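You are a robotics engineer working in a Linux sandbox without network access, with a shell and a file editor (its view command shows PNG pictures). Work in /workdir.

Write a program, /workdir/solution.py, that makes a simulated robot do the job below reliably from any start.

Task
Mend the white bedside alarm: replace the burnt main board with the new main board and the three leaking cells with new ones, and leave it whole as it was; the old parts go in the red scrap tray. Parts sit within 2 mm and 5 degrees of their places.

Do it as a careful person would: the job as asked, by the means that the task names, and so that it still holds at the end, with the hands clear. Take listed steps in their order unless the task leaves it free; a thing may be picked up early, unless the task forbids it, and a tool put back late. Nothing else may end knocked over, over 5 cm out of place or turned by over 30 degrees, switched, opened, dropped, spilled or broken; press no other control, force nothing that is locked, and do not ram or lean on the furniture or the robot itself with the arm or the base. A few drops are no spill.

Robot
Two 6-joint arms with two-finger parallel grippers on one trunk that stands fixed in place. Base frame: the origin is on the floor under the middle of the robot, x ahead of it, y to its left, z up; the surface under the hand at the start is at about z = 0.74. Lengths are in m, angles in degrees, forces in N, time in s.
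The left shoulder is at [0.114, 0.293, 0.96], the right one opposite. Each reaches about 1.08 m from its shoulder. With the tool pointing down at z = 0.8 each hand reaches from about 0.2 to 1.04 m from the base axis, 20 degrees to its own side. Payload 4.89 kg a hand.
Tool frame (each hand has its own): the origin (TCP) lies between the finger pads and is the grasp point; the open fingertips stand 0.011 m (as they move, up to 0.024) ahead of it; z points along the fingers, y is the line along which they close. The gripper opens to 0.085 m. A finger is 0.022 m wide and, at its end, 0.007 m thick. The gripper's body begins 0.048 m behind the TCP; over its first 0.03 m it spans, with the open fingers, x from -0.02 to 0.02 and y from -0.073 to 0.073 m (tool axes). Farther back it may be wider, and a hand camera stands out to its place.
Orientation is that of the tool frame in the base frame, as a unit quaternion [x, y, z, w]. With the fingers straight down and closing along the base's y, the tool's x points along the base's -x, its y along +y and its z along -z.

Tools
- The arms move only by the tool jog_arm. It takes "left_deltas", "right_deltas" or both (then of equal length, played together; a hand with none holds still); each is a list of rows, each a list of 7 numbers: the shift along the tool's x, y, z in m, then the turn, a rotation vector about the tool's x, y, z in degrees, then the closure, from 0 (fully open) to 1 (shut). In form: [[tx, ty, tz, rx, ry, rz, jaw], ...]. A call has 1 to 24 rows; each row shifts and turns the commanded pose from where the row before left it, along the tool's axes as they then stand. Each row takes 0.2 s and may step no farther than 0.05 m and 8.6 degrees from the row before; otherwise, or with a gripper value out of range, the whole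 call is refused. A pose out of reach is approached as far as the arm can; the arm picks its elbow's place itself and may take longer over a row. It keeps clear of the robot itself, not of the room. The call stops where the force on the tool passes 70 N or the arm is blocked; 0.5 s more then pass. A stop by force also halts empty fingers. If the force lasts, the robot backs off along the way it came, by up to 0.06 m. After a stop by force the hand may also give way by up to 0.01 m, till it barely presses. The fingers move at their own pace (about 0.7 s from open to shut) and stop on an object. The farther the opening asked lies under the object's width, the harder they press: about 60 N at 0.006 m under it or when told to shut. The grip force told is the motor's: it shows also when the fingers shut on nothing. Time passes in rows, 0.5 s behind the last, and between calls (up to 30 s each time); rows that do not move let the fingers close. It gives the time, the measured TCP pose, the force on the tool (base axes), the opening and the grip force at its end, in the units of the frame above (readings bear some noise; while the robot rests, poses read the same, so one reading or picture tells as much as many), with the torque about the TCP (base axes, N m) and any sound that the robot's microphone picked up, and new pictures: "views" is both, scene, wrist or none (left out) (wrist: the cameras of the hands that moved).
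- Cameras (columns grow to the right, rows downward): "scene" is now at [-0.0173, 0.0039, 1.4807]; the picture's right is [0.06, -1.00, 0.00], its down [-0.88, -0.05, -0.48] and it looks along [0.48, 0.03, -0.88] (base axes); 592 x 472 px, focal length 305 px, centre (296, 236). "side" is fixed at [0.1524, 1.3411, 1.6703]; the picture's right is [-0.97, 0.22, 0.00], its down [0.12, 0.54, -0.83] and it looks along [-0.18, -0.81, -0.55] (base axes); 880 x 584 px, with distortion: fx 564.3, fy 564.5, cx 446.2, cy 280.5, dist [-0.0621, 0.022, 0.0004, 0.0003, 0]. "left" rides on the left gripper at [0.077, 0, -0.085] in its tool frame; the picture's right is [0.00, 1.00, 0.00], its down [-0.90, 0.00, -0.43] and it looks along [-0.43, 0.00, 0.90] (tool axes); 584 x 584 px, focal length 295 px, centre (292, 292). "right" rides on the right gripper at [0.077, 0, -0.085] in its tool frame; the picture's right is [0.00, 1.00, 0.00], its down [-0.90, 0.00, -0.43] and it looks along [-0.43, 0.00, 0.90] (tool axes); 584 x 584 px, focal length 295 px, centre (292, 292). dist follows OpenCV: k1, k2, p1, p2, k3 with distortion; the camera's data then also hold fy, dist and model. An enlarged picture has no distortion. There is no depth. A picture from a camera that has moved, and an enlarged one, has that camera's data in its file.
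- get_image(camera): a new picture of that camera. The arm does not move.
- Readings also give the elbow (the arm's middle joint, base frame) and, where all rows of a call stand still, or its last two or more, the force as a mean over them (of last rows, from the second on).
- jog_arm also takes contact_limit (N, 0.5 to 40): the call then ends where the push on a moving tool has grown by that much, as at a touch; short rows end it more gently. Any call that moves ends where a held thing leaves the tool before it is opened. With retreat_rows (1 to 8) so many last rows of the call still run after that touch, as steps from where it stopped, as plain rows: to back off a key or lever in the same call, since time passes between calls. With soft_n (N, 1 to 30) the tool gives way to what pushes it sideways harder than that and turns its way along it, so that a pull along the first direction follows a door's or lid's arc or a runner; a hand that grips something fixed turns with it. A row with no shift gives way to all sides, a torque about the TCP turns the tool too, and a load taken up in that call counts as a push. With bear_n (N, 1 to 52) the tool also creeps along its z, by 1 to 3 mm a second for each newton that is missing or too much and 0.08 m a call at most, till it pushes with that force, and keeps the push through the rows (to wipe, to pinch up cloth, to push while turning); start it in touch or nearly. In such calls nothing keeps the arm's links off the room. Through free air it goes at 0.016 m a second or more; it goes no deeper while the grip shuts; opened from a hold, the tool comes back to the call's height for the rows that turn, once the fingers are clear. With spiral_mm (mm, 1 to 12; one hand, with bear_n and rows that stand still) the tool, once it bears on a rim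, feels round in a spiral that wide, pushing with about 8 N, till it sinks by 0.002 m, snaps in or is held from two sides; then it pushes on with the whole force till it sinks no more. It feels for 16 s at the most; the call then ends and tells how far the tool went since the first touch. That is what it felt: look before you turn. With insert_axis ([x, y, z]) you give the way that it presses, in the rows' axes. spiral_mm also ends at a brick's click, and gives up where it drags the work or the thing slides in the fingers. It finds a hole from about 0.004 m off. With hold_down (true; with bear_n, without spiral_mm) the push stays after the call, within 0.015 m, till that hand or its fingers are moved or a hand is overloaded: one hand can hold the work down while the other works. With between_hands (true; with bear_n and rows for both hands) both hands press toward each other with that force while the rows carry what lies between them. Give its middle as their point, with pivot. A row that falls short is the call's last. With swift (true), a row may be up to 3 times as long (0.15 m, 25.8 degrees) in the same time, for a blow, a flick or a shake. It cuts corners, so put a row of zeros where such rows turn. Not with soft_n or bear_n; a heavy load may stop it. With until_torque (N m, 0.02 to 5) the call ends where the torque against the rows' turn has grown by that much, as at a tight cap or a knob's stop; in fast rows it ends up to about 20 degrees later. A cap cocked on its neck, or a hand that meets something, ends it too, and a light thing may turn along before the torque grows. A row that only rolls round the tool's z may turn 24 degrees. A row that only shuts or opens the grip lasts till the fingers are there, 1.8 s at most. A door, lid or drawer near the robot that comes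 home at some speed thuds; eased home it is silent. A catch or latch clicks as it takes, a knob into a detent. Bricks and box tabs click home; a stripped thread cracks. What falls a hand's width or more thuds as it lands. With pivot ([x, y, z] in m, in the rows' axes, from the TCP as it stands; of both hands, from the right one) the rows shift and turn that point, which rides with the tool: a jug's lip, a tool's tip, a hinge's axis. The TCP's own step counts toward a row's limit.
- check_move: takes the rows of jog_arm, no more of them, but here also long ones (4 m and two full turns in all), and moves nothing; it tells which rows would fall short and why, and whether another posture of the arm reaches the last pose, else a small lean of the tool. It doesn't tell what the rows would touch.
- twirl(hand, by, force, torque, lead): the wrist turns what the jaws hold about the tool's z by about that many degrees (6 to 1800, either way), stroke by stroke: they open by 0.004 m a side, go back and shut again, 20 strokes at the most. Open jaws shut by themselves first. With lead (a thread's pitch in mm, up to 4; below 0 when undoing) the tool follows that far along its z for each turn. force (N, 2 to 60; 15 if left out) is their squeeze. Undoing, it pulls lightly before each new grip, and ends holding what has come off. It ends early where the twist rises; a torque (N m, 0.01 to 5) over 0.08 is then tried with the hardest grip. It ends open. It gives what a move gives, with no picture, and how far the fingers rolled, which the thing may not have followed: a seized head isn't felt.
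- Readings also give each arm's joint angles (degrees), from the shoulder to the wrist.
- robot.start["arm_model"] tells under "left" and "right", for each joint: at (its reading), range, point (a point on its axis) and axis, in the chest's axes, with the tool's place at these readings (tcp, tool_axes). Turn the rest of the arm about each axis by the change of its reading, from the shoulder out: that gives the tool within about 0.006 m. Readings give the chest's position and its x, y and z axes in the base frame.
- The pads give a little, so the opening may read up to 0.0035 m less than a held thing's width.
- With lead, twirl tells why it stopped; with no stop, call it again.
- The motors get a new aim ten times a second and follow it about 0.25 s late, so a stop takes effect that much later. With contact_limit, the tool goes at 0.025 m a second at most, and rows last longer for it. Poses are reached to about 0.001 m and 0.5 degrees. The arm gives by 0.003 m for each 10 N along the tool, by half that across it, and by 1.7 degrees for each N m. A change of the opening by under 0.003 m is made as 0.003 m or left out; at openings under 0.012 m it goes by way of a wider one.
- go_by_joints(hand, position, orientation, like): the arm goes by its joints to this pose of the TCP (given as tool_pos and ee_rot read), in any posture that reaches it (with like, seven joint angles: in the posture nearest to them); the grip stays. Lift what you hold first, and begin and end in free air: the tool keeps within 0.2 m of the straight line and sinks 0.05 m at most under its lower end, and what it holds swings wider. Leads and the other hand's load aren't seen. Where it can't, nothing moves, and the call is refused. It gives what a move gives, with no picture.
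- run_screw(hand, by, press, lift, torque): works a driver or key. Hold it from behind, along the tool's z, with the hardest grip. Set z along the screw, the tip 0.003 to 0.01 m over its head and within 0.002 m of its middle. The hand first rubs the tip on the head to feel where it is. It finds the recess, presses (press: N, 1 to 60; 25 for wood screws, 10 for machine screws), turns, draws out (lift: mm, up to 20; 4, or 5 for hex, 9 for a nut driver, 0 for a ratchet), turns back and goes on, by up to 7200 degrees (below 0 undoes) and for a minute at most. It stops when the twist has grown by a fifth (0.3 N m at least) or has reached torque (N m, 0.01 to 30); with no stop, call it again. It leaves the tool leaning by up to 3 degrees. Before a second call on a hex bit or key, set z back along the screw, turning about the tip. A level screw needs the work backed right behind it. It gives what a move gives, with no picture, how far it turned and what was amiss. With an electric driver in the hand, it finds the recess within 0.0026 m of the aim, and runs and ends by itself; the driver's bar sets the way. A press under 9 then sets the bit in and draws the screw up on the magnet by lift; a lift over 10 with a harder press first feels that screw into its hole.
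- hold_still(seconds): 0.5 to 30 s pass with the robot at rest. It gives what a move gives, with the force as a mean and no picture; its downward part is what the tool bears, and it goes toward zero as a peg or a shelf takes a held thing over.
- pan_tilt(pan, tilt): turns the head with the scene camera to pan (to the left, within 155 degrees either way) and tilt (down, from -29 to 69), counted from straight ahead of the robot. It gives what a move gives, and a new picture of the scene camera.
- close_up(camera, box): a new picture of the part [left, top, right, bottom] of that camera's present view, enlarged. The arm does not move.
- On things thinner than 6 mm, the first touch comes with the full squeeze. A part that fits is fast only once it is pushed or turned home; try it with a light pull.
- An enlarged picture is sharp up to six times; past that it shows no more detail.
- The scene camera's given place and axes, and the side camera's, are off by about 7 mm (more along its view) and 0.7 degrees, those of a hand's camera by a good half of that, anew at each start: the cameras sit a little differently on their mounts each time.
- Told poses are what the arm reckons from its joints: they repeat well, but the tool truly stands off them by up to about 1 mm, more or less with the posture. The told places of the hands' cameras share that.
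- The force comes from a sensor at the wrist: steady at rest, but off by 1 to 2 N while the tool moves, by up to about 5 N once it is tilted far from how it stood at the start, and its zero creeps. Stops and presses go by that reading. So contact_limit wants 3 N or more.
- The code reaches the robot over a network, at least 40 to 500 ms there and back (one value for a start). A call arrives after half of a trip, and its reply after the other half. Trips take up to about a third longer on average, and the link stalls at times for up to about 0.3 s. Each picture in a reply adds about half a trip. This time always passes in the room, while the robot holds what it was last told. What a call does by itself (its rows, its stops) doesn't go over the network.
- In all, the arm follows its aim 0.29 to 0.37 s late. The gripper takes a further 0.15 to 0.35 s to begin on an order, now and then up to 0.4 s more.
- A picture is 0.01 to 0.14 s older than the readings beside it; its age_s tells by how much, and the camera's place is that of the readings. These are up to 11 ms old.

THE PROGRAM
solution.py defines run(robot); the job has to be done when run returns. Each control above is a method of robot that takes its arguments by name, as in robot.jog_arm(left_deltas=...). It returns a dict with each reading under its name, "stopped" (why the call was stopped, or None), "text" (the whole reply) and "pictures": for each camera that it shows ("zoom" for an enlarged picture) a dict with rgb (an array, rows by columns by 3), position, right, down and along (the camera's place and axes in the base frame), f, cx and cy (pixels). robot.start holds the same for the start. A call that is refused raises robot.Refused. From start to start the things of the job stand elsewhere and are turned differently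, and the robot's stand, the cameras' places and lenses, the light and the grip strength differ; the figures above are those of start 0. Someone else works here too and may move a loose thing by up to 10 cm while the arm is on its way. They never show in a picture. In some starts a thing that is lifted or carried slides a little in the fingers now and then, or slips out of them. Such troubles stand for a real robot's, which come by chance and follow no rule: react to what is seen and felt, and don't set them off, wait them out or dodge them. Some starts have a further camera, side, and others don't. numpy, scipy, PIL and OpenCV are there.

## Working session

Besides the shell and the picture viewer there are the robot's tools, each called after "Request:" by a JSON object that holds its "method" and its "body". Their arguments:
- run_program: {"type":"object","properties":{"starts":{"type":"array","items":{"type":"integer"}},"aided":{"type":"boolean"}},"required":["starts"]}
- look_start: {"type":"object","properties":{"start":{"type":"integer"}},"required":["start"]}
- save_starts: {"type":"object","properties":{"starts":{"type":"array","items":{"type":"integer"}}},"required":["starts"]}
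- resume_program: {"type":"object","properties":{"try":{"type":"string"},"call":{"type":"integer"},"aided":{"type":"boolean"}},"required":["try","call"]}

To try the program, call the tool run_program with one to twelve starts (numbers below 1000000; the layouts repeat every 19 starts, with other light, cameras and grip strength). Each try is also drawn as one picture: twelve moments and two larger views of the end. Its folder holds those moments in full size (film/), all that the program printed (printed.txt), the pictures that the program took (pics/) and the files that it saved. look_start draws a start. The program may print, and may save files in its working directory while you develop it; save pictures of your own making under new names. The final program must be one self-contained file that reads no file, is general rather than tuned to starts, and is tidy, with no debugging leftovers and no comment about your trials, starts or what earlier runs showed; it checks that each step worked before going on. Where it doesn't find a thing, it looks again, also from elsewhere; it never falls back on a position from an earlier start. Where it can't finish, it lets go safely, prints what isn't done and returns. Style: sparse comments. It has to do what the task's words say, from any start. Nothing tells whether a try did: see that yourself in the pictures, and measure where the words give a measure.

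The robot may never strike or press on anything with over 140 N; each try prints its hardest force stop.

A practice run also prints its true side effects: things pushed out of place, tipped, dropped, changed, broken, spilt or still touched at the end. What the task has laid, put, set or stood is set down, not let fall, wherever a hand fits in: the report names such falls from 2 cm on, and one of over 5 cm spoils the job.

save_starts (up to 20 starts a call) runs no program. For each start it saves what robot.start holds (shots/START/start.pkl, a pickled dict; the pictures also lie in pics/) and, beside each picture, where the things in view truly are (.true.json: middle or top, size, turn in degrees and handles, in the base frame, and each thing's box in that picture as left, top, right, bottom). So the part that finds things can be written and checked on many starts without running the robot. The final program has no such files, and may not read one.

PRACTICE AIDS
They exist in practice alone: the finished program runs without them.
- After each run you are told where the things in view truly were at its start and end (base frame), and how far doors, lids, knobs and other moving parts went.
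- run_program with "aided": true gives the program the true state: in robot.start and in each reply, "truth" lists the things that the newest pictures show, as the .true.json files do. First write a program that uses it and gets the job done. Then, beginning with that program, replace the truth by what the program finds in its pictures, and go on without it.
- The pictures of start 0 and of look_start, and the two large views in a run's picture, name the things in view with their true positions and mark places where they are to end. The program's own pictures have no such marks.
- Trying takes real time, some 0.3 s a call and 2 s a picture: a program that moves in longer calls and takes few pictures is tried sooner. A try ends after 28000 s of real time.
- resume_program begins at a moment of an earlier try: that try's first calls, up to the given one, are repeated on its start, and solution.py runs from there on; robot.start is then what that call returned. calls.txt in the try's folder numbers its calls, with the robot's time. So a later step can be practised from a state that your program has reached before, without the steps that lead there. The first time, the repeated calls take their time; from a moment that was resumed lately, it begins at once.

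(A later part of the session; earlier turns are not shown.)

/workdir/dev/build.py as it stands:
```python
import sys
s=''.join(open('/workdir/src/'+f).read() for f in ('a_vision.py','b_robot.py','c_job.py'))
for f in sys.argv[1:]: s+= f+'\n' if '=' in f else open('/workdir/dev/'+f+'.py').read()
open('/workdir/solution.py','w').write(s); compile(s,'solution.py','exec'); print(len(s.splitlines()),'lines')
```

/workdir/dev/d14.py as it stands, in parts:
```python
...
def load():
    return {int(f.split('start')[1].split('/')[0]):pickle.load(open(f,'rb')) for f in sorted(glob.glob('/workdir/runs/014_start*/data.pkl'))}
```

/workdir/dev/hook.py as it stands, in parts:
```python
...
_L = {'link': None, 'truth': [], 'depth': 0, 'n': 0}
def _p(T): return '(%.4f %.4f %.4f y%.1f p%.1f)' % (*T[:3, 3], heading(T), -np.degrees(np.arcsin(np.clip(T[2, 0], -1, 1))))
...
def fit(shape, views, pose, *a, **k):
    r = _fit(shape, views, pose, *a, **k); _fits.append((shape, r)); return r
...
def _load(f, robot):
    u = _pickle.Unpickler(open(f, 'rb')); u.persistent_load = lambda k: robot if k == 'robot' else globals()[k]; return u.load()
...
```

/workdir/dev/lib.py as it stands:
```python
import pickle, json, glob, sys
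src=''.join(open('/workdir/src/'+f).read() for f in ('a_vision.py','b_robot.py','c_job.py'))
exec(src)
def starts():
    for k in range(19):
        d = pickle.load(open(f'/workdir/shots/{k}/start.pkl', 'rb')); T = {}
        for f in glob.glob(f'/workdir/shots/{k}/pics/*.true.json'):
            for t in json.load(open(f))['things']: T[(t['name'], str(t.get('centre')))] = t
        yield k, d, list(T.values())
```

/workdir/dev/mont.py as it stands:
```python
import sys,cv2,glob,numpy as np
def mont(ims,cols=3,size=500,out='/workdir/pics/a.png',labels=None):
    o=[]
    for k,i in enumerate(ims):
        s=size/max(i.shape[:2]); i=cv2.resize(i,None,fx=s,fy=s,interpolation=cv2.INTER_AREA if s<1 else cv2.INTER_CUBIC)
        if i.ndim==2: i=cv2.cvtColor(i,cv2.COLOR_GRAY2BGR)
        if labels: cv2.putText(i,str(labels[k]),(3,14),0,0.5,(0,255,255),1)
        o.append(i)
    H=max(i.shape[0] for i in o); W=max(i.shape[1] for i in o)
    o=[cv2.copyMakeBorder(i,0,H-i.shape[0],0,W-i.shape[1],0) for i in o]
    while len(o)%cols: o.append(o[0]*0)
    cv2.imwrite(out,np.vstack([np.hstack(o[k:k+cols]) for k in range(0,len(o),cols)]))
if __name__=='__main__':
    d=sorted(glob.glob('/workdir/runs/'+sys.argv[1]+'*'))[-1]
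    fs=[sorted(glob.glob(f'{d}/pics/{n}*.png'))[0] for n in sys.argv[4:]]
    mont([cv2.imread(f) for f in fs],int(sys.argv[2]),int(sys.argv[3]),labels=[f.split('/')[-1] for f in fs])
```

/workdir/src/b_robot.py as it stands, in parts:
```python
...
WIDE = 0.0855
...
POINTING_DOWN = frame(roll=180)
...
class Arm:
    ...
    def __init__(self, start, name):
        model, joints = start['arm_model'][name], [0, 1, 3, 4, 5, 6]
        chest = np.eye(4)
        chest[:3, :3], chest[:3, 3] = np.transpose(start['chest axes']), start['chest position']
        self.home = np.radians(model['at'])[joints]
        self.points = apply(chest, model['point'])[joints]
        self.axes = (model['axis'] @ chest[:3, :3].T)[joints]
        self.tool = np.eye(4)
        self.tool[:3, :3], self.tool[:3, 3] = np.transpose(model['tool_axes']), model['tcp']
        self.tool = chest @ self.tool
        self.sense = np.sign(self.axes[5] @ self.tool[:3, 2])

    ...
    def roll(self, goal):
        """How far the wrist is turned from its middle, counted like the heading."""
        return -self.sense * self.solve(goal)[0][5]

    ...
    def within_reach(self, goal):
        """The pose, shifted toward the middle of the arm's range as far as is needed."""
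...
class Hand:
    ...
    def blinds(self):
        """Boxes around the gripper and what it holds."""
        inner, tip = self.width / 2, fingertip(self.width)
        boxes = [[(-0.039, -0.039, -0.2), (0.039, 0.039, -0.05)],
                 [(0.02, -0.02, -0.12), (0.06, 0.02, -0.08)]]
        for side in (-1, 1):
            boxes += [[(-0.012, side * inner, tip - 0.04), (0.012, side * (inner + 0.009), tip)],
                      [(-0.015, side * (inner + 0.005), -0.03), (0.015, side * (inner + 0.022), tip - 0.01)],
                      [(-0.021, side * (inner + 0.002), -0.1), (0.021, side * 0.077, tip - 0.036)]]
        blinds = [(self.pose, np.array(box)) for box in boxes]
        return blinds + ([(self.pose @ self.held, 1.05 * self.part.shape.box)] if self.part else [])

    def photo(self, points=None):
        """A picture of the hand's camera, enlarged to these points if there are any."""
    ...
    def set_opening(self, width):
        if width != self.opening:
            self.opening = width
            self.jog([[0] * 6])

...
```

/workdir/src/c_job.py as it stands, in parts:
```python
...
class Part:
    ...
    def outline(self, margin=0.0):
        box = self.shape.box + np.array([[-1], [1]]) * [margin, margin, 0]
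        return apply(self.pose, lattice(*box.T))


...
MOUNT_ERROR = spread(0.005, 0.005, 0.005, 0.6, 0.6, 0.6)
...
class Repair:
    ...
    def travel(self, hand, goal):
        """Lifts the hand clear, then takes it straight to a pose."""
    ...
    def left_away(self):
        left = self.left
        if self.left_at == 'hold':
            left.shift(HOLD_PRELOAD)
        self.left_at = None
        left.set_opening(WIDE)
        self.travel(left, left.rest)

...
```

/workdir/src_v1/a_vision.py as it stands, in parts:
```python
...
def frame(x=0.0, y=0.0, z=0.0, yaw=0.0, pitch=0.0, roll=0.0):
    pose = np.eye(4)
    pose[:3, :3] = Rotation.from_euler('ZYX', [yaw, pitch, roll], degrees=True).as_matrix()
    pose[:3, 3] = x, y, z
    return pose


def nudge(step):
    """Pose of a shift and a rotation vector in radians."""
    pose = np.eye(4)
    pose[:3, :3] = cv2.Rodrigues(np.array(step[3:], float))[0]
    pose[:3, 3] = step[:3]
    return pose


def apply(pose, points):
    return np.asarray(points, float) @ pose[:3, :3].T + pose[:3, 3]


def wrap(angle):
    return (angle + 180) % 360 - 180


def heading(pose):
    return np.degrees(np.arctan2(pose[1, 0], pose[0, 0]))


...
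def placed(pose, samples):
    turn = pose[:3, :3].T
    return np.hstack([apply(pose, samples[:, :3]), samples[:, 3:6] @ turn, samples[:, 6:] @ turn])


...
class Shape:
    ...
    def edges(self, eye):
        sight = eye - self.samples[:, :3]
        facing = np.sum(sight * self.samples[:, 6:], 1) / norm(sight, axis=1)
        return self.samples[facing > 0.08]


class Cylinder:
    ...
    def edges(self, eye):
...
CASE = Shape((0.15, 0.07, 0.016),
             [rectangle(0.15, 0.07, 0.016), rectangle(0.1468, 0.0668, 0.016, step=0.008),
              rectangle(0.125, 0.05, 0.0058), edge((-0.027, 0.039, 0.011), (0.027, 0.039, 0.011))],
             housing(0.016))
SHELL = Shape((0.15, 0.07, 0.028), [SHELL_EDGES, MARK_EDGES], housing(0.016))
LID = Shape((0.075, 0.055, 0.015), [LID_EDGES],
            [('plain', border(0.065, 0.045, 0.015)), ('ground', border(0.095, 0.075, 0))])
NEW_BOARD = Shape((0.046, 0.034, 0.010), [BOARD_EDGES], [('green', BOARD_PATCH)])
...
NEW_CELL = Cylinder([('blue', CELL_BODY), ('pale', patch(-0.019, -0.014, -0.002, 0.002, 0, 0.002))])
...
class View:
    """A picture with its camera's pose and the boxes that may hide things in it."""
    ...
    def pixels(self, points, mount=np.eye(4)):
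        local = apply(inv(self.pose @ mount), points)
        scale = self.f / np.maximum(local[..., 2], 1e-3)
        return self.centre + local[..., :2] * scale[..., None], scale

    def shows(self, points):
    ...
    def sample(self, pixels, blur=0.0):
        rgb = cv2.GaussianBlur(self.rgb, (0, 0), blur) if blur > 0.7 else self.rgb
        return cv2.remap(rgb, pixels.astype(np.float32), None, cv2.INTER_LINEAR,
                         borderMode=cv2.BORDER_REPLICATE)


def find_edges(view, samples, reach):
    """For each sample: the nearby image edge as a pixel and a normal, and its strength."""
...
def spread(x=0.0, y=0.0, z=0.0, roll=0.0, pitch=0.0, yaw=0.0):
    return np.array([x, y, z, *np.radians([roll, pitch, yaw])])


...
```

```bash
cd /workdir && cut -c1-150 runs/017_start1/printed.txt | grep -v '^$' | sed -n '1,215p' | grep -v 'search\|spot' | awk '$1>=100 || /STEP/' | head -120; ls runs/017_start1 ; ls runs/017_start1/pics | tail -32 | grep png | tr '\n' ' '
```

```text
   0    0.0  STEP 0 find the parts
  41   86.0  STEP 1 take off the lid
  66  141.9  STEP 2 scrap old cell 1
  87  184.8  STEP 3 scrap old cell 2
 101  210.4  STEP 4 scrap old cell 3
 101  210.4  > pull_out old cell 3
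 101  210.4   > hold_clock hold
 104  213.6    fit OPEN_BAY (0.4108 0.1601 0.7514 y-133.1 p-0.0) 1.00 ~ clock front case [0.412, 0.159, 0.759] -133.0 0
 105  218.3   = lower gap 0.0 side [ 0.5 -0.2] right (0.4158 0.1646 0.8045 y136.6 p0.1) F[0.2, 0.0, 0.4] w0.0168
 105  218.3   = settle off [ 0.5 -0.2 -0. ] 0.26
 106  220.0   = squeeze True right (0.4158 0.1645 0.8044 y136.7 p-0.2) F[0.1, 1.2, 0.5] w0.0104
 107  222.3   ! ['heard: pop'] 
 107  222.3  > transfer right old cell 3
 111  230.8    !  stopped in row 13 (right hand): TOUCH
 111  230.8   = lower gap 12.8 side [1.  0.4] right (0.4908 -0.0788 0.7810 y-179.6 p-0.3) F[0.1, 0.4, 0.9] w0.0104
 114  235.3  STEP 5 take off the back shell
 114  235.3  > pull_out back shell pinch
 114  235.3   > hold_clock pinch
 115  236.8    = shift 8.0 z0.7801 F[2.3, -0.8, 0.4]
 121  250.4     fit OPEN_BAY (0.4111 0.1607 0.7514 y-133.0 p-0.0) 1.00 ~ clock front case [0.413, 0.16, 0.759] -133.0 0
 123  256.8    = lower gap 0.0 side [-0.7  0.6] left (0.4716 0.2268 0.7728 y46.8 p26.9) F[1.0, -0.1, 1.1] w0.0853
 124  257.9    = settle off [ 0.4  0.6 -0.1] 0.41
 125  259.5    = squeeze True left (0.4727 0.2269 0.7719 y46.8 p26.9) F[0.6, 0.8, 1.9] w0.0699
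 128  264.5    fit OPEN_BAY (0.4116 0.1623 0.7514 y-132.8 p-0.0) 1.00 ~ clock front case [0.413, 0.16, 0.759] -133.0 0
 129  269.3   = lower gap 0.0 side [ 0.2 -0.7] right (0.4508 0.2036 0.7887 y-133.3 p27.4) F[-0.6, -1.4, 0.0] w0.0853
 130  270.4   = settle off [0.2 0.3 0.5] 0.52
 131  271.8   = squeeze True right (0.4509 0.2043 0.7890 y-133.3 p27.3) F[-0.3, -3.3, 0.9] w0.0699
 132  274.9   ! ['heard: pop'] 
 135  283.2  > transfer right back shell
 135  283.2   = free_place (0.3740 0.3067 0.7514 y-132.8 p0.0)
 138  292.7    !  stopped in row 12 (right hand): TOUCH
 138  292.7   = lower gap 12.6 side [0.4 0.7] right (0.4138 0.3493 0.7796 y-133.3 p27.3) F[-0.9, -1.3, 0.4] w0.0699
 141  297.0  STEP 6 scrap the burnt board
 141  297.0  > pull_out burnt board
 141  297.0   > hold_clock hold
 144  304.2     fit CASE (0.4119 0.1620 0.7514 y-132.7 p-0.0) 0.93 ~ clock front case [0.413, 0.16, 0.759] -133.0 0
 146  310.1    = lower gap 0.0 side [-0.2  0.4] left (0.4573 0.2118 0.7740 y-132.9 p-59.8) F[1.9, -0.9, 1.9] w0.0853
 147  311.2    = settle off [-0.3  0.4  0.4] 0.29
 148  312.8    = squeeze True left (0.4573 0.2119 0.7731 y-132.6 p-59.8) F[1.9, 0.2, 4.1] w0.0699
 149  314.3    = shift -8.0 z0.7729 F[-3.2, -0.5, 33.0]
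 152  318.6    fit CASE (0.4109 0.1620 0.7514 y-132.9 p-0.0) 0.92 ~ clock front case [0.413, 0.16, 0.759] -133.0 0
 153  324.3   = lower gap 0.0 side [ 1.2 -0.5] right (0.4220 0.1721 0.7837 y-132.7 p12.1) F[-0.3, -0.1, 0.2] w0.0420
 155  326.4   = settle off [-0.5 -0.6 -0.1] 0.34
 156  328.1   = squeeze True right (0.4208 0.1721 0.7829 y-132.8 p12.5) F[0.4, 1.3, 0.0] w0.0339
 157  330.3   ! ['heard: pop'] 
 157  330.3  > transfer right burnt board
 162  338.4    !  stopped in row 9 (right hand): TOUCH
 162  338.4   = lower gap 17.3 side [-0.1 -0.5] right (0.4819 -0.1293 0.7808 y179.6 p12.5) F[0.0, 0.2, 0.7] w0.0339
 165  342.6  STEP 7 fit the new board
 165  342.6  > put_in new board
 165  342.6   > pick_up right new board
 166  344.1    = shift 8.0 z0.7795 F[2.4, 0.0, 0.0]
 174  358.4     fit NEW_BOARD (0.3396 -0.0170 0.7595 y-90.1 p1.4) 0.53 0.39 0.44 0.79 0.62 1.00 1.00 0.61 1.00 1.00 0.66 1.00 1.00 0.59 0.50 ~ new mai
 174  358.4    = measure_loose (0.3396 -0.0170 0.7595 y-90.1 p1.4)
 176  363.8    = lower gap 0.0 side [ 0.2 -0.6] right (0.3393 -0.0181 0.7797 y-90.1 p1.5) F[0.3, 0.6, 0.3] w0.0429
 178  366.2    = settle off [ 0.5 -0.5  0.2] 0.23
 179  367.7    = squeeze True right (0.3398 -0.0179 0.7810 y-89.7 p1.5) F[0.2, 0.9, 0.4] w0.0339
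 181  369.0    fit NEW_BOARD (0.3394 -0.0166 0.7874 y-90.3 p1.3) 0.93 0.80 0.75 0.92 0.70 0.77 0.83 0.73 0.66 0.70 ~ new main board [0.34, -0.016, 0.7
 181  369.0   = measure_held True wrong (0.0001 -0.0000 0.0001 y-0.7 p0.0)
 183  371.6    fit CASE (0.4133 0.1639 0.7514 y-132.7 p-0.0) 0.91 ~ clock front case [0.415, 0.162, 0.759] -133.0 0
 184  371.6    fit NEW_BOARD (0.4282 0.1790 0.7872 y-133.2 p-0.7) 0.86 0.78 0.73 0.88 0.76 0.61 0.71 0.81 0.60 0.68 ~ new main board [0.428, 0.178, 0.
 184  371.6   = measure_held True wrong (0.0017 0.0006 -0.0008 y-0.5 p-0.9)
 187  377.2    = settle off [ 0.3  0.3 -0.3] 0.37
 188  379.0     !  stopped in row 3 (right hand): TOUCH
 188  379.0    = lower gap 1.2 side [ 0.1 -0.3] right (0.4273 0.1796 0.7855 y-131.9 p0.7) F[0.3, 0.6, 1.2] w0.0339
 189  380.5    = shift -2.0 z0.7853 F[-0.8, -0.3, 5.0]
 190  382.0    = shift -2.0 z0.7851 F[-1.4, -1.1, 8.8]
 191  383.4    = shift -2.0 z0.7849 F[-2.2, -2.3, 13.2]
 192  384.9     ! ['heard: snap'] 
 192  384.9    = shift -2.0 z0.7840 F[-3.3, -2.6, 13.9]
 193  386.4    = shift 4.2 z0.7840 F[0.7, 0.0, 6.6]
 194  387.8    = shift 2.0 z0.7841 F[2.0, 0.7, 3.0]
 195  389.3    = shift 0.9 z0.7844 F[0.1, 0.6, 1.3]
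 195  389.3   = press_home True off [0.9 0.6 0.1]
 198  393.3  STEP 8 fit the back shell
 198  393.3  > put_in back shell
 198  393.3   > pick_up right back shell
 203  398.8     fit SHELL (0.3743 0.3069 0.7521 y-132.7 p-0.2) 0.42 0.20 0.25 0.78 0.20 0.39 0.90 0.36 0.40 0.64 0.30 0.43 0.48 0.37 0.49 ~ clock back
 203  398.8    = measure_loose (0.3743 0.3069 0.7521 y-132.7 p-0.2)
 204  403.4    = lower gap 0.0 side [-0.1  0.2] right (0.3745 0.3069 0.7756 y-133.0 p-0.6) F[0.6, 0.8, 0.5] w0.0853
 204  403.4    = settle off [-0.1  0.2 -0.2] 0.49
 205  405.1    = squeeze True right (0.3744 0.3069 0.7759 y-133.1 p-0.4) F[0.5, 0.8, 0.5] w0.0699
 207  406.6    fit SHELL (0.3737 0.3067 0.7870 y-132.7 p-0.4) 1.00 1.00 0.74 0.75 0.71 0.71 0.66 0.65 0.66 0.65 ~ clock back shell [0.374, 0.306, 0.8]
 207  406.6   = measure_held True wrong (-0.0005 -0.0002 -0.0007 y0.3 p0.1)
 209  408.6   > find right clock 0
 217  419.5   > find right clock 1
 224  429.5   > find right clock 2
 230  438.4   > find right clock 3
 234  442.6    EXC find the clock is not to be found
 234  442.6   EXC put_in the clock is not to be found
Stopped because the clock is not to be found. at step 8 fit the back shell
 234  442.6  > transfer right back shell
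 234  442.6   = free_place (0.3740 0.3067 0.7514 y-132.7 p0.0)
 236  455.2    !  stopped in row 11 (right hand): TOUCH
 236  455.2   = lower gap 12.5 side [ 0.6 -0.5] right (0.3750 0.3064 0.7763 y-133.0 p-0.2) F[0.6, 1.0, 0.5] w0.0699
calls 241 t 465.4
calls.txt
ck01.pkl
ck02.pkl
ck03.pkl
ck04.pkl
ck05.pkl
ck06.pkl
ck07.pkl
ck08.pkl
film
film.png
pics
printed.txt
solution.py
views.pkl
249_zoom.png 250_zoom.png 251_zoom.png 253_zoom.png 254_right.png 257_zoom.png 258_zoom.png 259_zoom.png 261_zoom.png 263_zoom.png 264_zoom.png 265_zoom.png 267_zoom.png 269_right.png 270_right.png 271_right.png 
```

View /workdir/runs/017_start1/film.png

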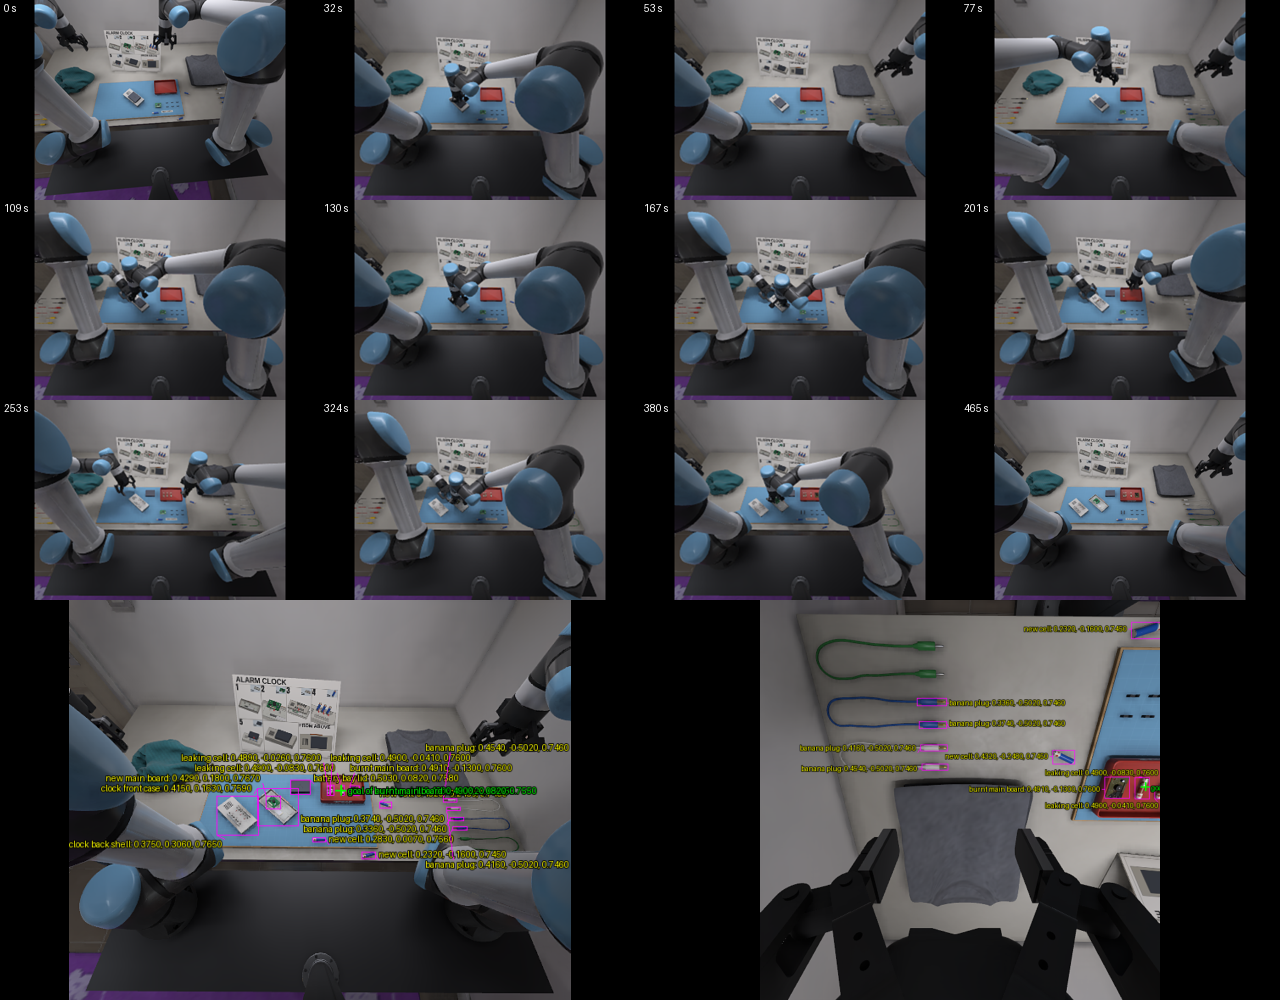

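```bash
cd /workdir && cat > dev/vt.py <<'E'
import sys,json,glob,pickle
from lib import *
from mont import mont
def rundir(run): return sorted(glob.glob(f'/workdir/runs/{run}*'))[0]
def pic(run,n):
    f=sorted(glob.glob(f'{rundir(run)}/pics/{int(n):03d}_*.png'))[0]
    j=json.load(open(f[:-4]+'.json')); j['rgb']=cv2.imread(f)[...,::-1].copy(); return j
def views(run):
    d=rundir(run); V=pickle.load(open(d+'/views.pkl','rb')); fs=[f for f in sorted(glob.glob(d+'/pics/*.json')) if '000_' not in f and 'true' not in f]; out={}; i=0
    for n,name,pose,blinds,hp,held,truth in V:
        while True:
            j=json.load(open(fs[i])); i+=1
            if norm(np.array(j['position'])-pose[:3,3])<0.02: break
        out[n]=dict(file=fs[i-1][:-5]+'.png',j=j,pose=pose,blinds=blinds,hand=hp,held=held,truth=truth)
    return out
def get(V,n):
    e=V[n]; j=dict(e['j']); j['rgb']=cv2.imread(e['file'])[...,::-1].copy(); v=View(j,e['blinds']); v.pose=e['pose']; v.raw=j['rgb']; return v
def ortho(v,T,z,x0,x1,y0,y1,res):
    X,Y=np.meshgrid(np.arange(x0,x1,res),np.arange(y1,y0,-res))
    return v.sample(v.pixels(apply(T,np.dstack([X,Y,X*0+z])))[0])
def ruled(v,T,z,x0,x1,y0,y1,res,g=0.01):
    im=ortho(v,T,z,x0,x1,y0,y1,res)[...,::-1].astype(np.uint8).copy()
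    for x in np.arange(np.ceil(x0/g)*g,x1,g):
        c=int(round((x-x0)/res)); cv2.line(im,(c,0),(c,12),(0,0,255),1); cv2.putText(im,str(round(x*1e3)),(c+2,22),0,.35,(0,0,255))
        for y in np.arange(np.ceil(y0/g)*g,y1,g): cv2.circle(im,(c,int(round((y1-y)/res))),1,(255,0,255),-1)
    for y in np.arange(np.ceil(y0/g)*g,y1,g):
        r=int(round((y1-y)/res)); cv2.line(im,(0,r),(12,r),(0,0,255),1); cv2.putText(im,str(round(y*1e3)),(14,r+4),0,.35,(0,0,255))
    return im
def draw(v,S,T,col=(0,255,0),im=None,k=1):
    im=cv2.resize(v.rgb[...,::-1].astype(np.uint8),None,fx=k,fy=k,interpolation=cv2.INTER_CUBIC) if im is None else im
    s=placed(T,S.edges(apply(inv(T),v.pose[:3,3]))); vis=v.shows(s[:,:3])
    for p,ok in zip(v.pixels(s[:,:3])[0],vis): cv2.circle(im,tuple(np.round(((p+.5)*k-.5)*8).astype(int)),10,col if ok else (0,0,255),-1,cv2.LINE_AA,3)
    return im
E
cd dev && cat > t6.py <<'E'
from vt import *
V=views('017'); print(list(V))
C=frame(0.4133,0.1639,0.7514,-132.7)
mont([draw(get(V,209),CASE,C),draw(get(V,183),CASE,C),draw(get(V,144),CASE,frame(0.4119,0.1620,0.7514,-132.7)),get(V,210).raw[...,::-1]],2,700)
E
python3 t6.py
```

```text
[8, 16, 18, 20, 22, 26, 34, 36, 38, 40, 44, 51, 69, 77, 82, 90, 96, 104, 109, 121, 128, 144, 152, 160, 172, 174, 181, 183, 184, 201, 203, 207, 209, 210, 211, 217, 218, 224, 230, 232, 233, 234]
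```

View /workdir/pics/a.png

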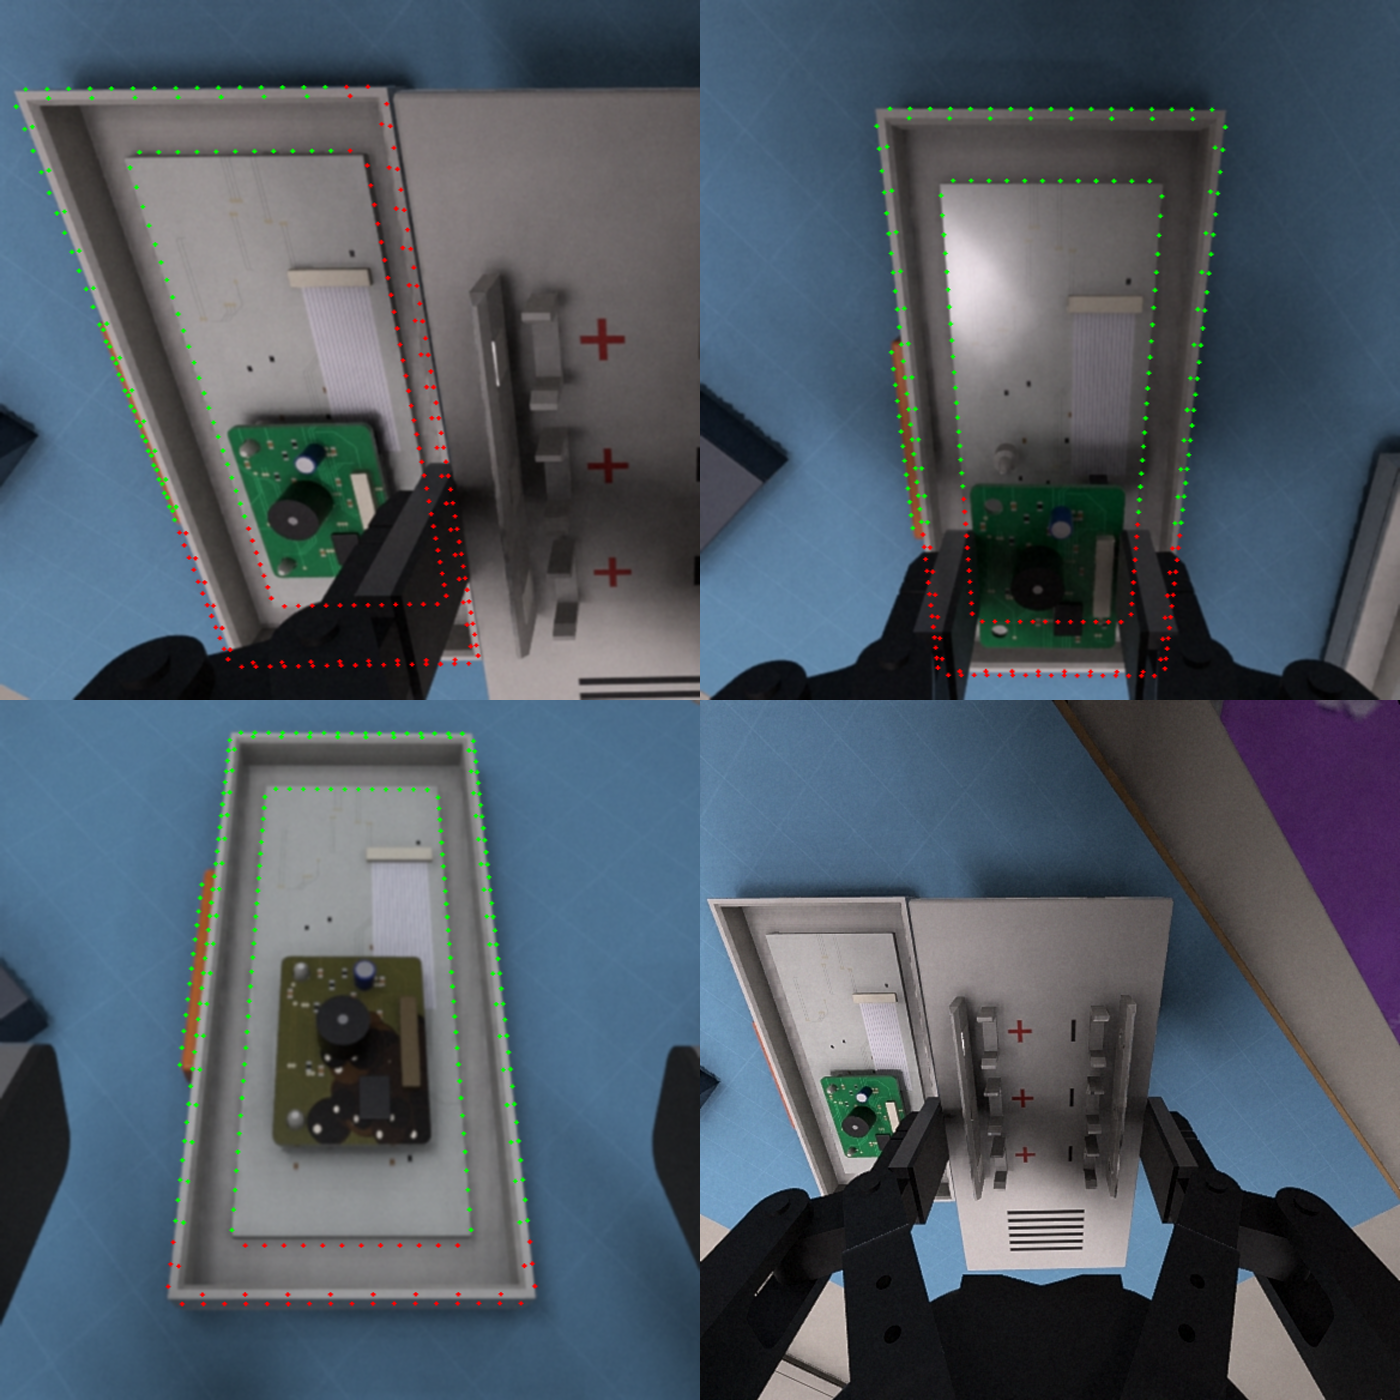

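```bash
cd /workdir && python3 - <<'E'
s=open('src/b_robot.py').read()
s=s.replace("""        boxes = [[(-0.039, -0.039, -0.2), (0.039, 0.039, -0.05)],
""","""        boxes = [[(-0.039, -0.039, -0.2), (0.039, 0.039, -0.06)],
                 [(-0.022, -0.039, -0.1), (0.022, 0.039, -0.047)],
""")
open('src/b_robot.py','w').write(s)
E
cat > dev/x2.py <<'E'

def run(robot):
    r, k0, _L['n'] = _load('/workdir/runs/017_start1/ck07.pkl', robot); _L['link'] = r.link; r.link.last = robot.start
    r.left_away(); h = r.right; h.set_opening(WIDE)
    for part in (r.clock, r.shell, r.lid, r.new_board, *r.new_cells):
        c = part.pose[:3, 3]; ns = []
        big = part in (r.clock, r.shell)
        for turn, x, y, z in ((75, 0.03, 0, 0.11), (0, 0.06, -0.06, 0.12), (0, 0.0, 0.06, 0.11), (-75, 0.03, 0, 0.11), (-150, 0.01, 0, 0.11), (-110, 0.07, 0.02, 0.09)):
            up = frame(*c[:2], r.floor + z - (0 if big else 0.03), 180)
            r.travel(h, h.arm.within_reach(up @ frame(yaw=turn - h.arm.roll(up @ POINTING_DOWN)) @ frame(-x, -y) @ POINTING_DOWN))
            h.photo(part.outline(0.016)); ns.append(_L['n'])
        print(part.name, _p(part.pose), ns)
    _pickle.dump(_VIEWS, open('views.pkl', 'wb'))
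E
python3 dev/build.py hook x2; grep -n 'calibrate' runs/017_start1/printed.txt | cut -c1-200
```

```text
1462 lines
10:   6    6.6   > calibrate right
15:  22   47.6   = calibrate floor 0.7514 bias 0.0000 mount [ 1.98  1.59 -7.13] [0.31 0.07 0.09] clock (0.4110 0.1594 0.7514 y-133.7 p-0.0)
17:  24   53.9   > calibrate left
22:  40   82.2   = calibrate floor 0.7514 bias 0.0009 mount [-1.13 -0.98 -2.39] [ 0.06  0.11 -0.2 ] clock (0.4103 0.1591 0.7514 y-133.5 p-0.0)
```

Request:
{"method": "resume_program", "body": {"try": "runs/017_start1", "call": 165, "aided": true}}

```text
start 1: the program ran to its end; ended at 502 s after 95 calls; force stops 0; side effects: none; picture: runs/018_start1/film.png
truly, at the start (base frame, m): clock front case middle [0.413, 0.158, 0.759], turned -134.0 degrees; new main board middle [0.34, -0.017, 0.764], turned -90.0 degrees; clock back shell middle [0.411, 0.159, 0.775], turned -134.0 degrees; new cell middle [0.283, 0.007, 0.756], turned 2.0 degrees; new cell middle [0.232, -0.16, 0.745], turned -164.0 degrees; new cell middle [0.432, -0.248, 0.745], turned 157.0 degrees; battery bay lid middle [0.402, 0.149, 0.785], turned -134.0 degrees; red scrap tray top [0.49, -0.082, 0.755], turned -90.0 degrees; scrap tray middle [0.49, -0.082, 0.764], turned -90.0 degrees; teal t-shirt middle [0.594, 0.637, 0.776], its own corners (two of the hem, then the upper outer ends) [[0.539, 0.592, 0.741], [0.576, 0.708, 0.741], [0.517, 0.637, 0.744], [0.618, 0.557, 0.741]], the middle of its top edge [0.553, 0.557, 0.762], 14% lying open; leaflet middle [0.783, 0.143, 0.873], turned -95.0 degrees; project board middle [0.415, 0.123, 0.75], turned -90.0 degrees; folded grey t-shirt middle [0.664, -0.441, 0.769], turned -89.0 degrees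; folded grey t-shirt middle [0.681, -0.436, 0.749], turned -91.0 degrees; banana plug middle [0.454, 0.748, 0.746], turned 180.0 degrees
truly, at the end (base frame, m): clock front case middle [0.415, 0.162, 0.759], turned -133.0 degrees; new main board middle [0.34, -0.017, 0.764], turned -90.0 degrees; clock back shell middle [0.375, 0.306, 0.765], turned -133.0 degrees; new cell middle [0.283, 0.007, 0.756], turned 2.0 degrees; new cell middle [0.232, -0.16, 0.745], turned -164.0 degrees; new cell middle [0.432, -0.248, 0.745], turned 157.0 degrees; battery bay lid middle [0.503, 0.082, 0.758], turned -89.0 degrees; burnt main board middle [0.491, -0.13, 0.76], turned 179.0 degrees; leaking cell middle [0.49, -0.041, 0.76], turned 90.0 degrees; leaking cell middle [0.489, -0.026, 0.76], turned -90.0 degrees; red scrap tray top [0.49, -0.082, 0.755], turned -90.0 degrees; scrap tray middle [0.49, -0.082, 0.764], turned -90.0 degrees; project board middle [0.415, 0.123, 0.75], turned -90.0 degrees; teal t-shirt middle [0.594, 0.637, 0.776], its own corners (two of the hem, then the upper outer ends) [[0.539, 0.592, 0.741], [0.576, 0.708, 0.741], [0.517, 0.637, 0.744], [0.618, 0.557, 0.741]], the middle of its top edge [0.553, 0.557, 0.762], 14% lying open; banana plug middle [0.454, 0.748, 0.746], turned 180.0 degrees
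 166  344.1  = shift 8.0 z0.7794 F[2.4, 0.0, 0.0]
clock (0.4109 0.1620 0.7514 y-132.9 p-0.0) [172, 174, 176, 178, 180, 182]
back shell (0.3740 0.3067 0.7514 y-132.8 p0.0) [185, 187, 189, 191, 193, 195]
lid (0.5037 0.0819 0.7514 y-88.8 p0.0) [197, 199, 201, 203, 205, 207]
new board (0.3397 -0.0115 0.7590 y-88.8 p-0.0) [210, 212, 214, 216, 218, 220]
new cell 1 (0.2309 -0.1507 0.7540 y-70.8 p-0.0) [223, 225, 227, 229, 231, 233]
new cell 2 (0.4245 -0.2355 0.7540 y73.2 p-0.0) [236, 238, 240, 242, 244, 246]
new cell 3 (0.2869 0.0109 0.7540 y-88.8 p-0.0) [250, 252, 254, 256, 258, 260]
```

```bash
cd /workdir/dev && cat > t7.py <<'E'
from vt import *
V=views('018')
sets={'case':(CASE,frame(0.4133,0.1639,0.7514,-132.7),[172,174,176,178,180,182]),'shell':(SHELL,frame(0.3743,0.3069,0.7514,-132.7),[185,187,189,191,193,195]),
'lid':(LID,frame(0.5037,0.0819,0.7514,-88.8),[197,199,201,203,205,207]),'board':(NEW_BOARD,frame(0.3398,-0.017,0.759,-90),[210,212,214,216,218,220]),
'c1':(NEW_CELL,frame(0.232,-0.16,0.7455,106),[223,225,227,229,231,233]),'c2':(NEW_CELL,frame(0.432,-0.248,0.7455,67),[236,238,240,242,244,246]),'c3':(NEW_CELL,frame(0.283,0.007,0.7565,-88),[250,252,254,256,258,260])}
if __name__=='__main__':
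  for k,(S,P,ns) in sets.items():
    vs=[get(V,n) for n in ns]
    P,sh,_=fit(S,vs,P,spread(.01,.01,.01,0,0,5),reach=0.002); P,sh,_=fit(S,vs,P,spread(.01,.01,.01,0,0,5),reach=0.001)
    print(k,P[:3,3].round(4),round(heading(P),2),round(sh,2))
    for v in vs:
        Q,sh,_=fit(S,[v],P,reach=0.001); print('    ',(apply(inv(P),Q[:3,3])*1e3).round(2),round(wrap(heading(Q)-heading(P)),2),round(sh,2))
    Q,sh,M=fit(S,vs,P,spread(.01,.01,.01,0,0,5),MOUNT_ERROR,reach=0.001); print('   mount',(M[:3,3]*1e3).round(2),Rotation.from_matrix(M[:3,:3]).as_rotvec(degrees=True).round(2),Q[:3,3].round(4),round(sh,2))
E
python3 t7.py
```

```text
case [0.413  0.1635 0.7507] -132.78 0.8
     [0.19 0.39 0.  ] 0.04 0.83
     [ 0.12 -0.06  0.  ] -0.02 0.69
     [ 0.45 -0.11  0.  ] 0.11 0.7
     [-0.18 -0.25  0.  ] 0.07 0.86
     [-0.48  0.08  0.  ] 0.02 0.93
     [-0.25  0.05  0.  ] 0.05 1.0
   mount [-0.78 -1.07  0.9 ] [-0.26  0.17 -0.09] [0.4132 0.1634 0.7495] 0.83
shell [0.3742 0.3066 0.752 ] -132.74 0.88
     [0.33 0.14 0.  ] 0.0 1.0
     [-0.01 -0.41  0.  ] -0.08 0.99
     [0.06 0.3  0.  ] -0.01 1.0
     [-0.08 -0.26  0.  ] 0.08 0.92
     [ 0.49 -0.07  0.  ] -0.07 0.99
     [-0.26 -0.04  0.  ] -0.0 1.0
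   mount [-0.47  0.63 -3.1 ] [-0.23  0.18 -0.4 ] [0.3741 0.3065 0.7552] 0.9
lid [0.5027 0.0826 0.7518] -88.77 0.87
     [-0.31 -0.08  0.  ] 0.05 0.79
     [-0.11 -0.05  0.  ] 0.0 0.93
     [ 0.3  -0.26  0.  ] 0.19 1.0
     [-0.05  0.62  0.  ] 0.06 1.0
     [0.04 0.61 0.  ] -0.03 0.88
     [0.   0.25 0.  ] 0.09 1.0
   mount [-0.33 -1.36  0.32] [-0.42  0.06 -0.2 ] [0.5029 0.0825 0.7515] 0.99
board [ 0.3398 -0.0166  0.7598] -90.13 0.9
     [ 0.04 -0.14  0.  ] -0.04 1.0
     [-0.07 -0.03  0.  ] -0.06 1.0
     [ 0.2  -0.07  0.  ] 0.05 0.83
     [-0.2   0.18  0.  ] -0.02 1.0
     [0.38 0.3  0.  ] 0.01 0.99
     [-0.04  0.54  0.  ] -0.04 1.0
   mount [-0.92 -1.12  2.36] [-0.02  0.22 -0.09] [ 0.3399 -0.0168  0.7574] 0.97
c1 [ 0.2322 -0.16    0.7455] 106.36 0.78
     [-0.57  0.26  0.  ] 0.01 0.85
     [0.04 0.03 0.  ] 0.04 0.79
     [-0.24  0.    0.  ] 0.07 0.83
     [0.08 0.   0.  ] -0.03 0.83
     [-0.04  0.04  0.  ] -0.49 0.77
     [ 0.02 -0.33  0.  ] 0.48 0.83
   mount [-1.67 -0.39  0.9 ] [-0.02  0.48 -0.01] [ 0.2321 -0.1601  0.7449] 0.82
c2 [ 0.4323 -0.2467  0.7456] 66.64 0.9
     [ 0.   -0.04  0.  ] 0.09 0.81
     [0.34 0.05 0.  ] 0.02 0.77
     [ 0.16 -0.01  0.  ] -0.19 0.83
     [0.07 0.19 0.  ] -0.22 0.91
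     [-0.13  0.1   0.  ] 0.22 0.96
     [ 0.01 -0.21  0.  ] 0.22 0.94
   mount [-0.9  -0.82 -0.15] [-0.3   0.31 -0.16] [ 0.4323 -0.2467  0.7461] 0.85
c3 [0.2828 0.0067 0.7568] -87.52 0.79
     [ 0.23 -0.37  0.  ] -0.31 1.0
     [-0.08 -0.19  0.  ] -0.31 0.98
     [ 0.03 -0.15  0.  ] -0.1 0.81
     [0.43 0.28 0.  ] -0.04 0.83
     [0.54 0.05 0.  ] -0.05 0.83
     [-0.05  0.28  0.  ] -0.02 0.74
   mount [-0.23 -1.81 -0.02] [-0.5   0.02 -0.13] [0.2828 0.0064 0.7568] 0.9
```

```bash
cd /workdir/dev && cat > t8.py <<'E'
from t7 import *
from scipy.optimize import least_squares
def rect(L,W,z,x=0,y=0,n=14,f=0.9):
    t=np.linspace(-.5,.5,n)*f; o=[]
    for s in(-1,1):
        o+=[[x+a*L,y+s*W/2,z,1,0,0,0,0,1] for a in t]+[[x+s*L/2,y+a*W,z,0,1,0,0,0,1] for a in t]
    return np.array(o)
def bundle(model,p0,vs,P,free=(0,1,5),reach=(0.001,0.0007,0.0006),show=None):
    p=np.array(p0,float)*1e-3; x=np.r_[p,np.zeros(6)]
    def pose(x): s=np.zeros(6); s[list(free)]=x[len(p):][list(free)]; return P@nudge(s)
    for w in reach:
        F=[]
        for v in vs:
            S=placed(pose(x),model(x[:len(p)])); ok=v.shows(S[:,:3]); t,n,st=find_edges(v,S,w); F.append((ok&(st>0.03),t,n))
        def res(y):
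            S=placed(pose(y),model(y[:len(p)])); o=[]
            for v,(ok,t,n) in zip(vs,F):
                px,sc=v.pixels(S[:,:3]); o.append((np.sum((px-t)*n,1)/sc)[ok])
            return np.r_[np.concatenate(o)*1e3,(y-np.r_[p,np.zeros(6)])*20]
        r=least_squares(res,x,loss='cauchy',f_scale=0.25,x_scale=1e-3); x=r.x
    print((x[:len(p)]*1e3).round(2),(x[len(p):len(p)+3]*1e3).round(2),np.degrees(x[-3:]).round(2),'med',np.median(np.abs(r.fun)).round(2),'n',len(r.fun))
    return x[:len(p)],pose(x)
if __name__=='__main__':
    vs=[get(V,n) for n in sets['case'][2]]; P=frame(0.413,0.1635,0.7514,-132.78)
    p,P1=bundle(lambda p:np.vstack([rect(*p[:3]),rect(p[3],p[4],p[2]),rect(*p[5:10])]),[150,70,16,146.8,66.8,125,50,5.8,0,0],vs,P)
    mont([ruled(vs[i],P1,0.0155,-0.085,0.085,-0.045,0.045,0.00013) for i in (0,4)],1,1300)
    vs=[get(V,n) for n in sets['shell'][2]]; P=frame(0.3742,0.3066,0.7514,-132.74)
    bundle(lambda p:rect(*p),[150,70,16],vs,P)
    vs=[get(V,n) for n in sets['lid'][2]]; P=frame(0.5027,0.0826,0.7514,-88.77)
    bundle(lambda p:rect(*p),[75,55,15],vs,P)
    vs=[get(V,n) for n in sets['board'][2]]; P=frame(0.3398,-0.0166,0.7594,-90.1)
    bundle(lambda p:np.vstack([rect(*p[:3],f=0.85),rect(*p[3:],n=5,f=0.7)]),[46,34,1.6,21.5,3.9,5,0,-12.9],vs,P)
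E
python3 t8.py
```

```text
[1.5088e+02 7.0500e+01 1.4070e+01 1.4760e+02 6.7220e+01 1.2411e+02
 4.9800e+01 5.9400e+00 1.0000e-02 1.0000e-02] [-0.02  0.13  0.  ] [0.   0.   0.06] med 0.12 n 997
[149.76  69.78  16.8 ] [ 0.14 -0.08  0.  ] [ 0.    0.   -0.03] med 0.15 n 335
[74.42 55.03 15.77] [0.04 0.1  0.  ] [0.  0.  0.1] med 0.13 n 343
[ 4.612e+01  3.411e+01  2.050e+00  2.196e+01  3.920e+00  4.430e+00
 -1.000e-02 -1.300e+01] [0.06 0.03 0.  ] [ 0.    0.   -0.06] med 0.17 n 470
```

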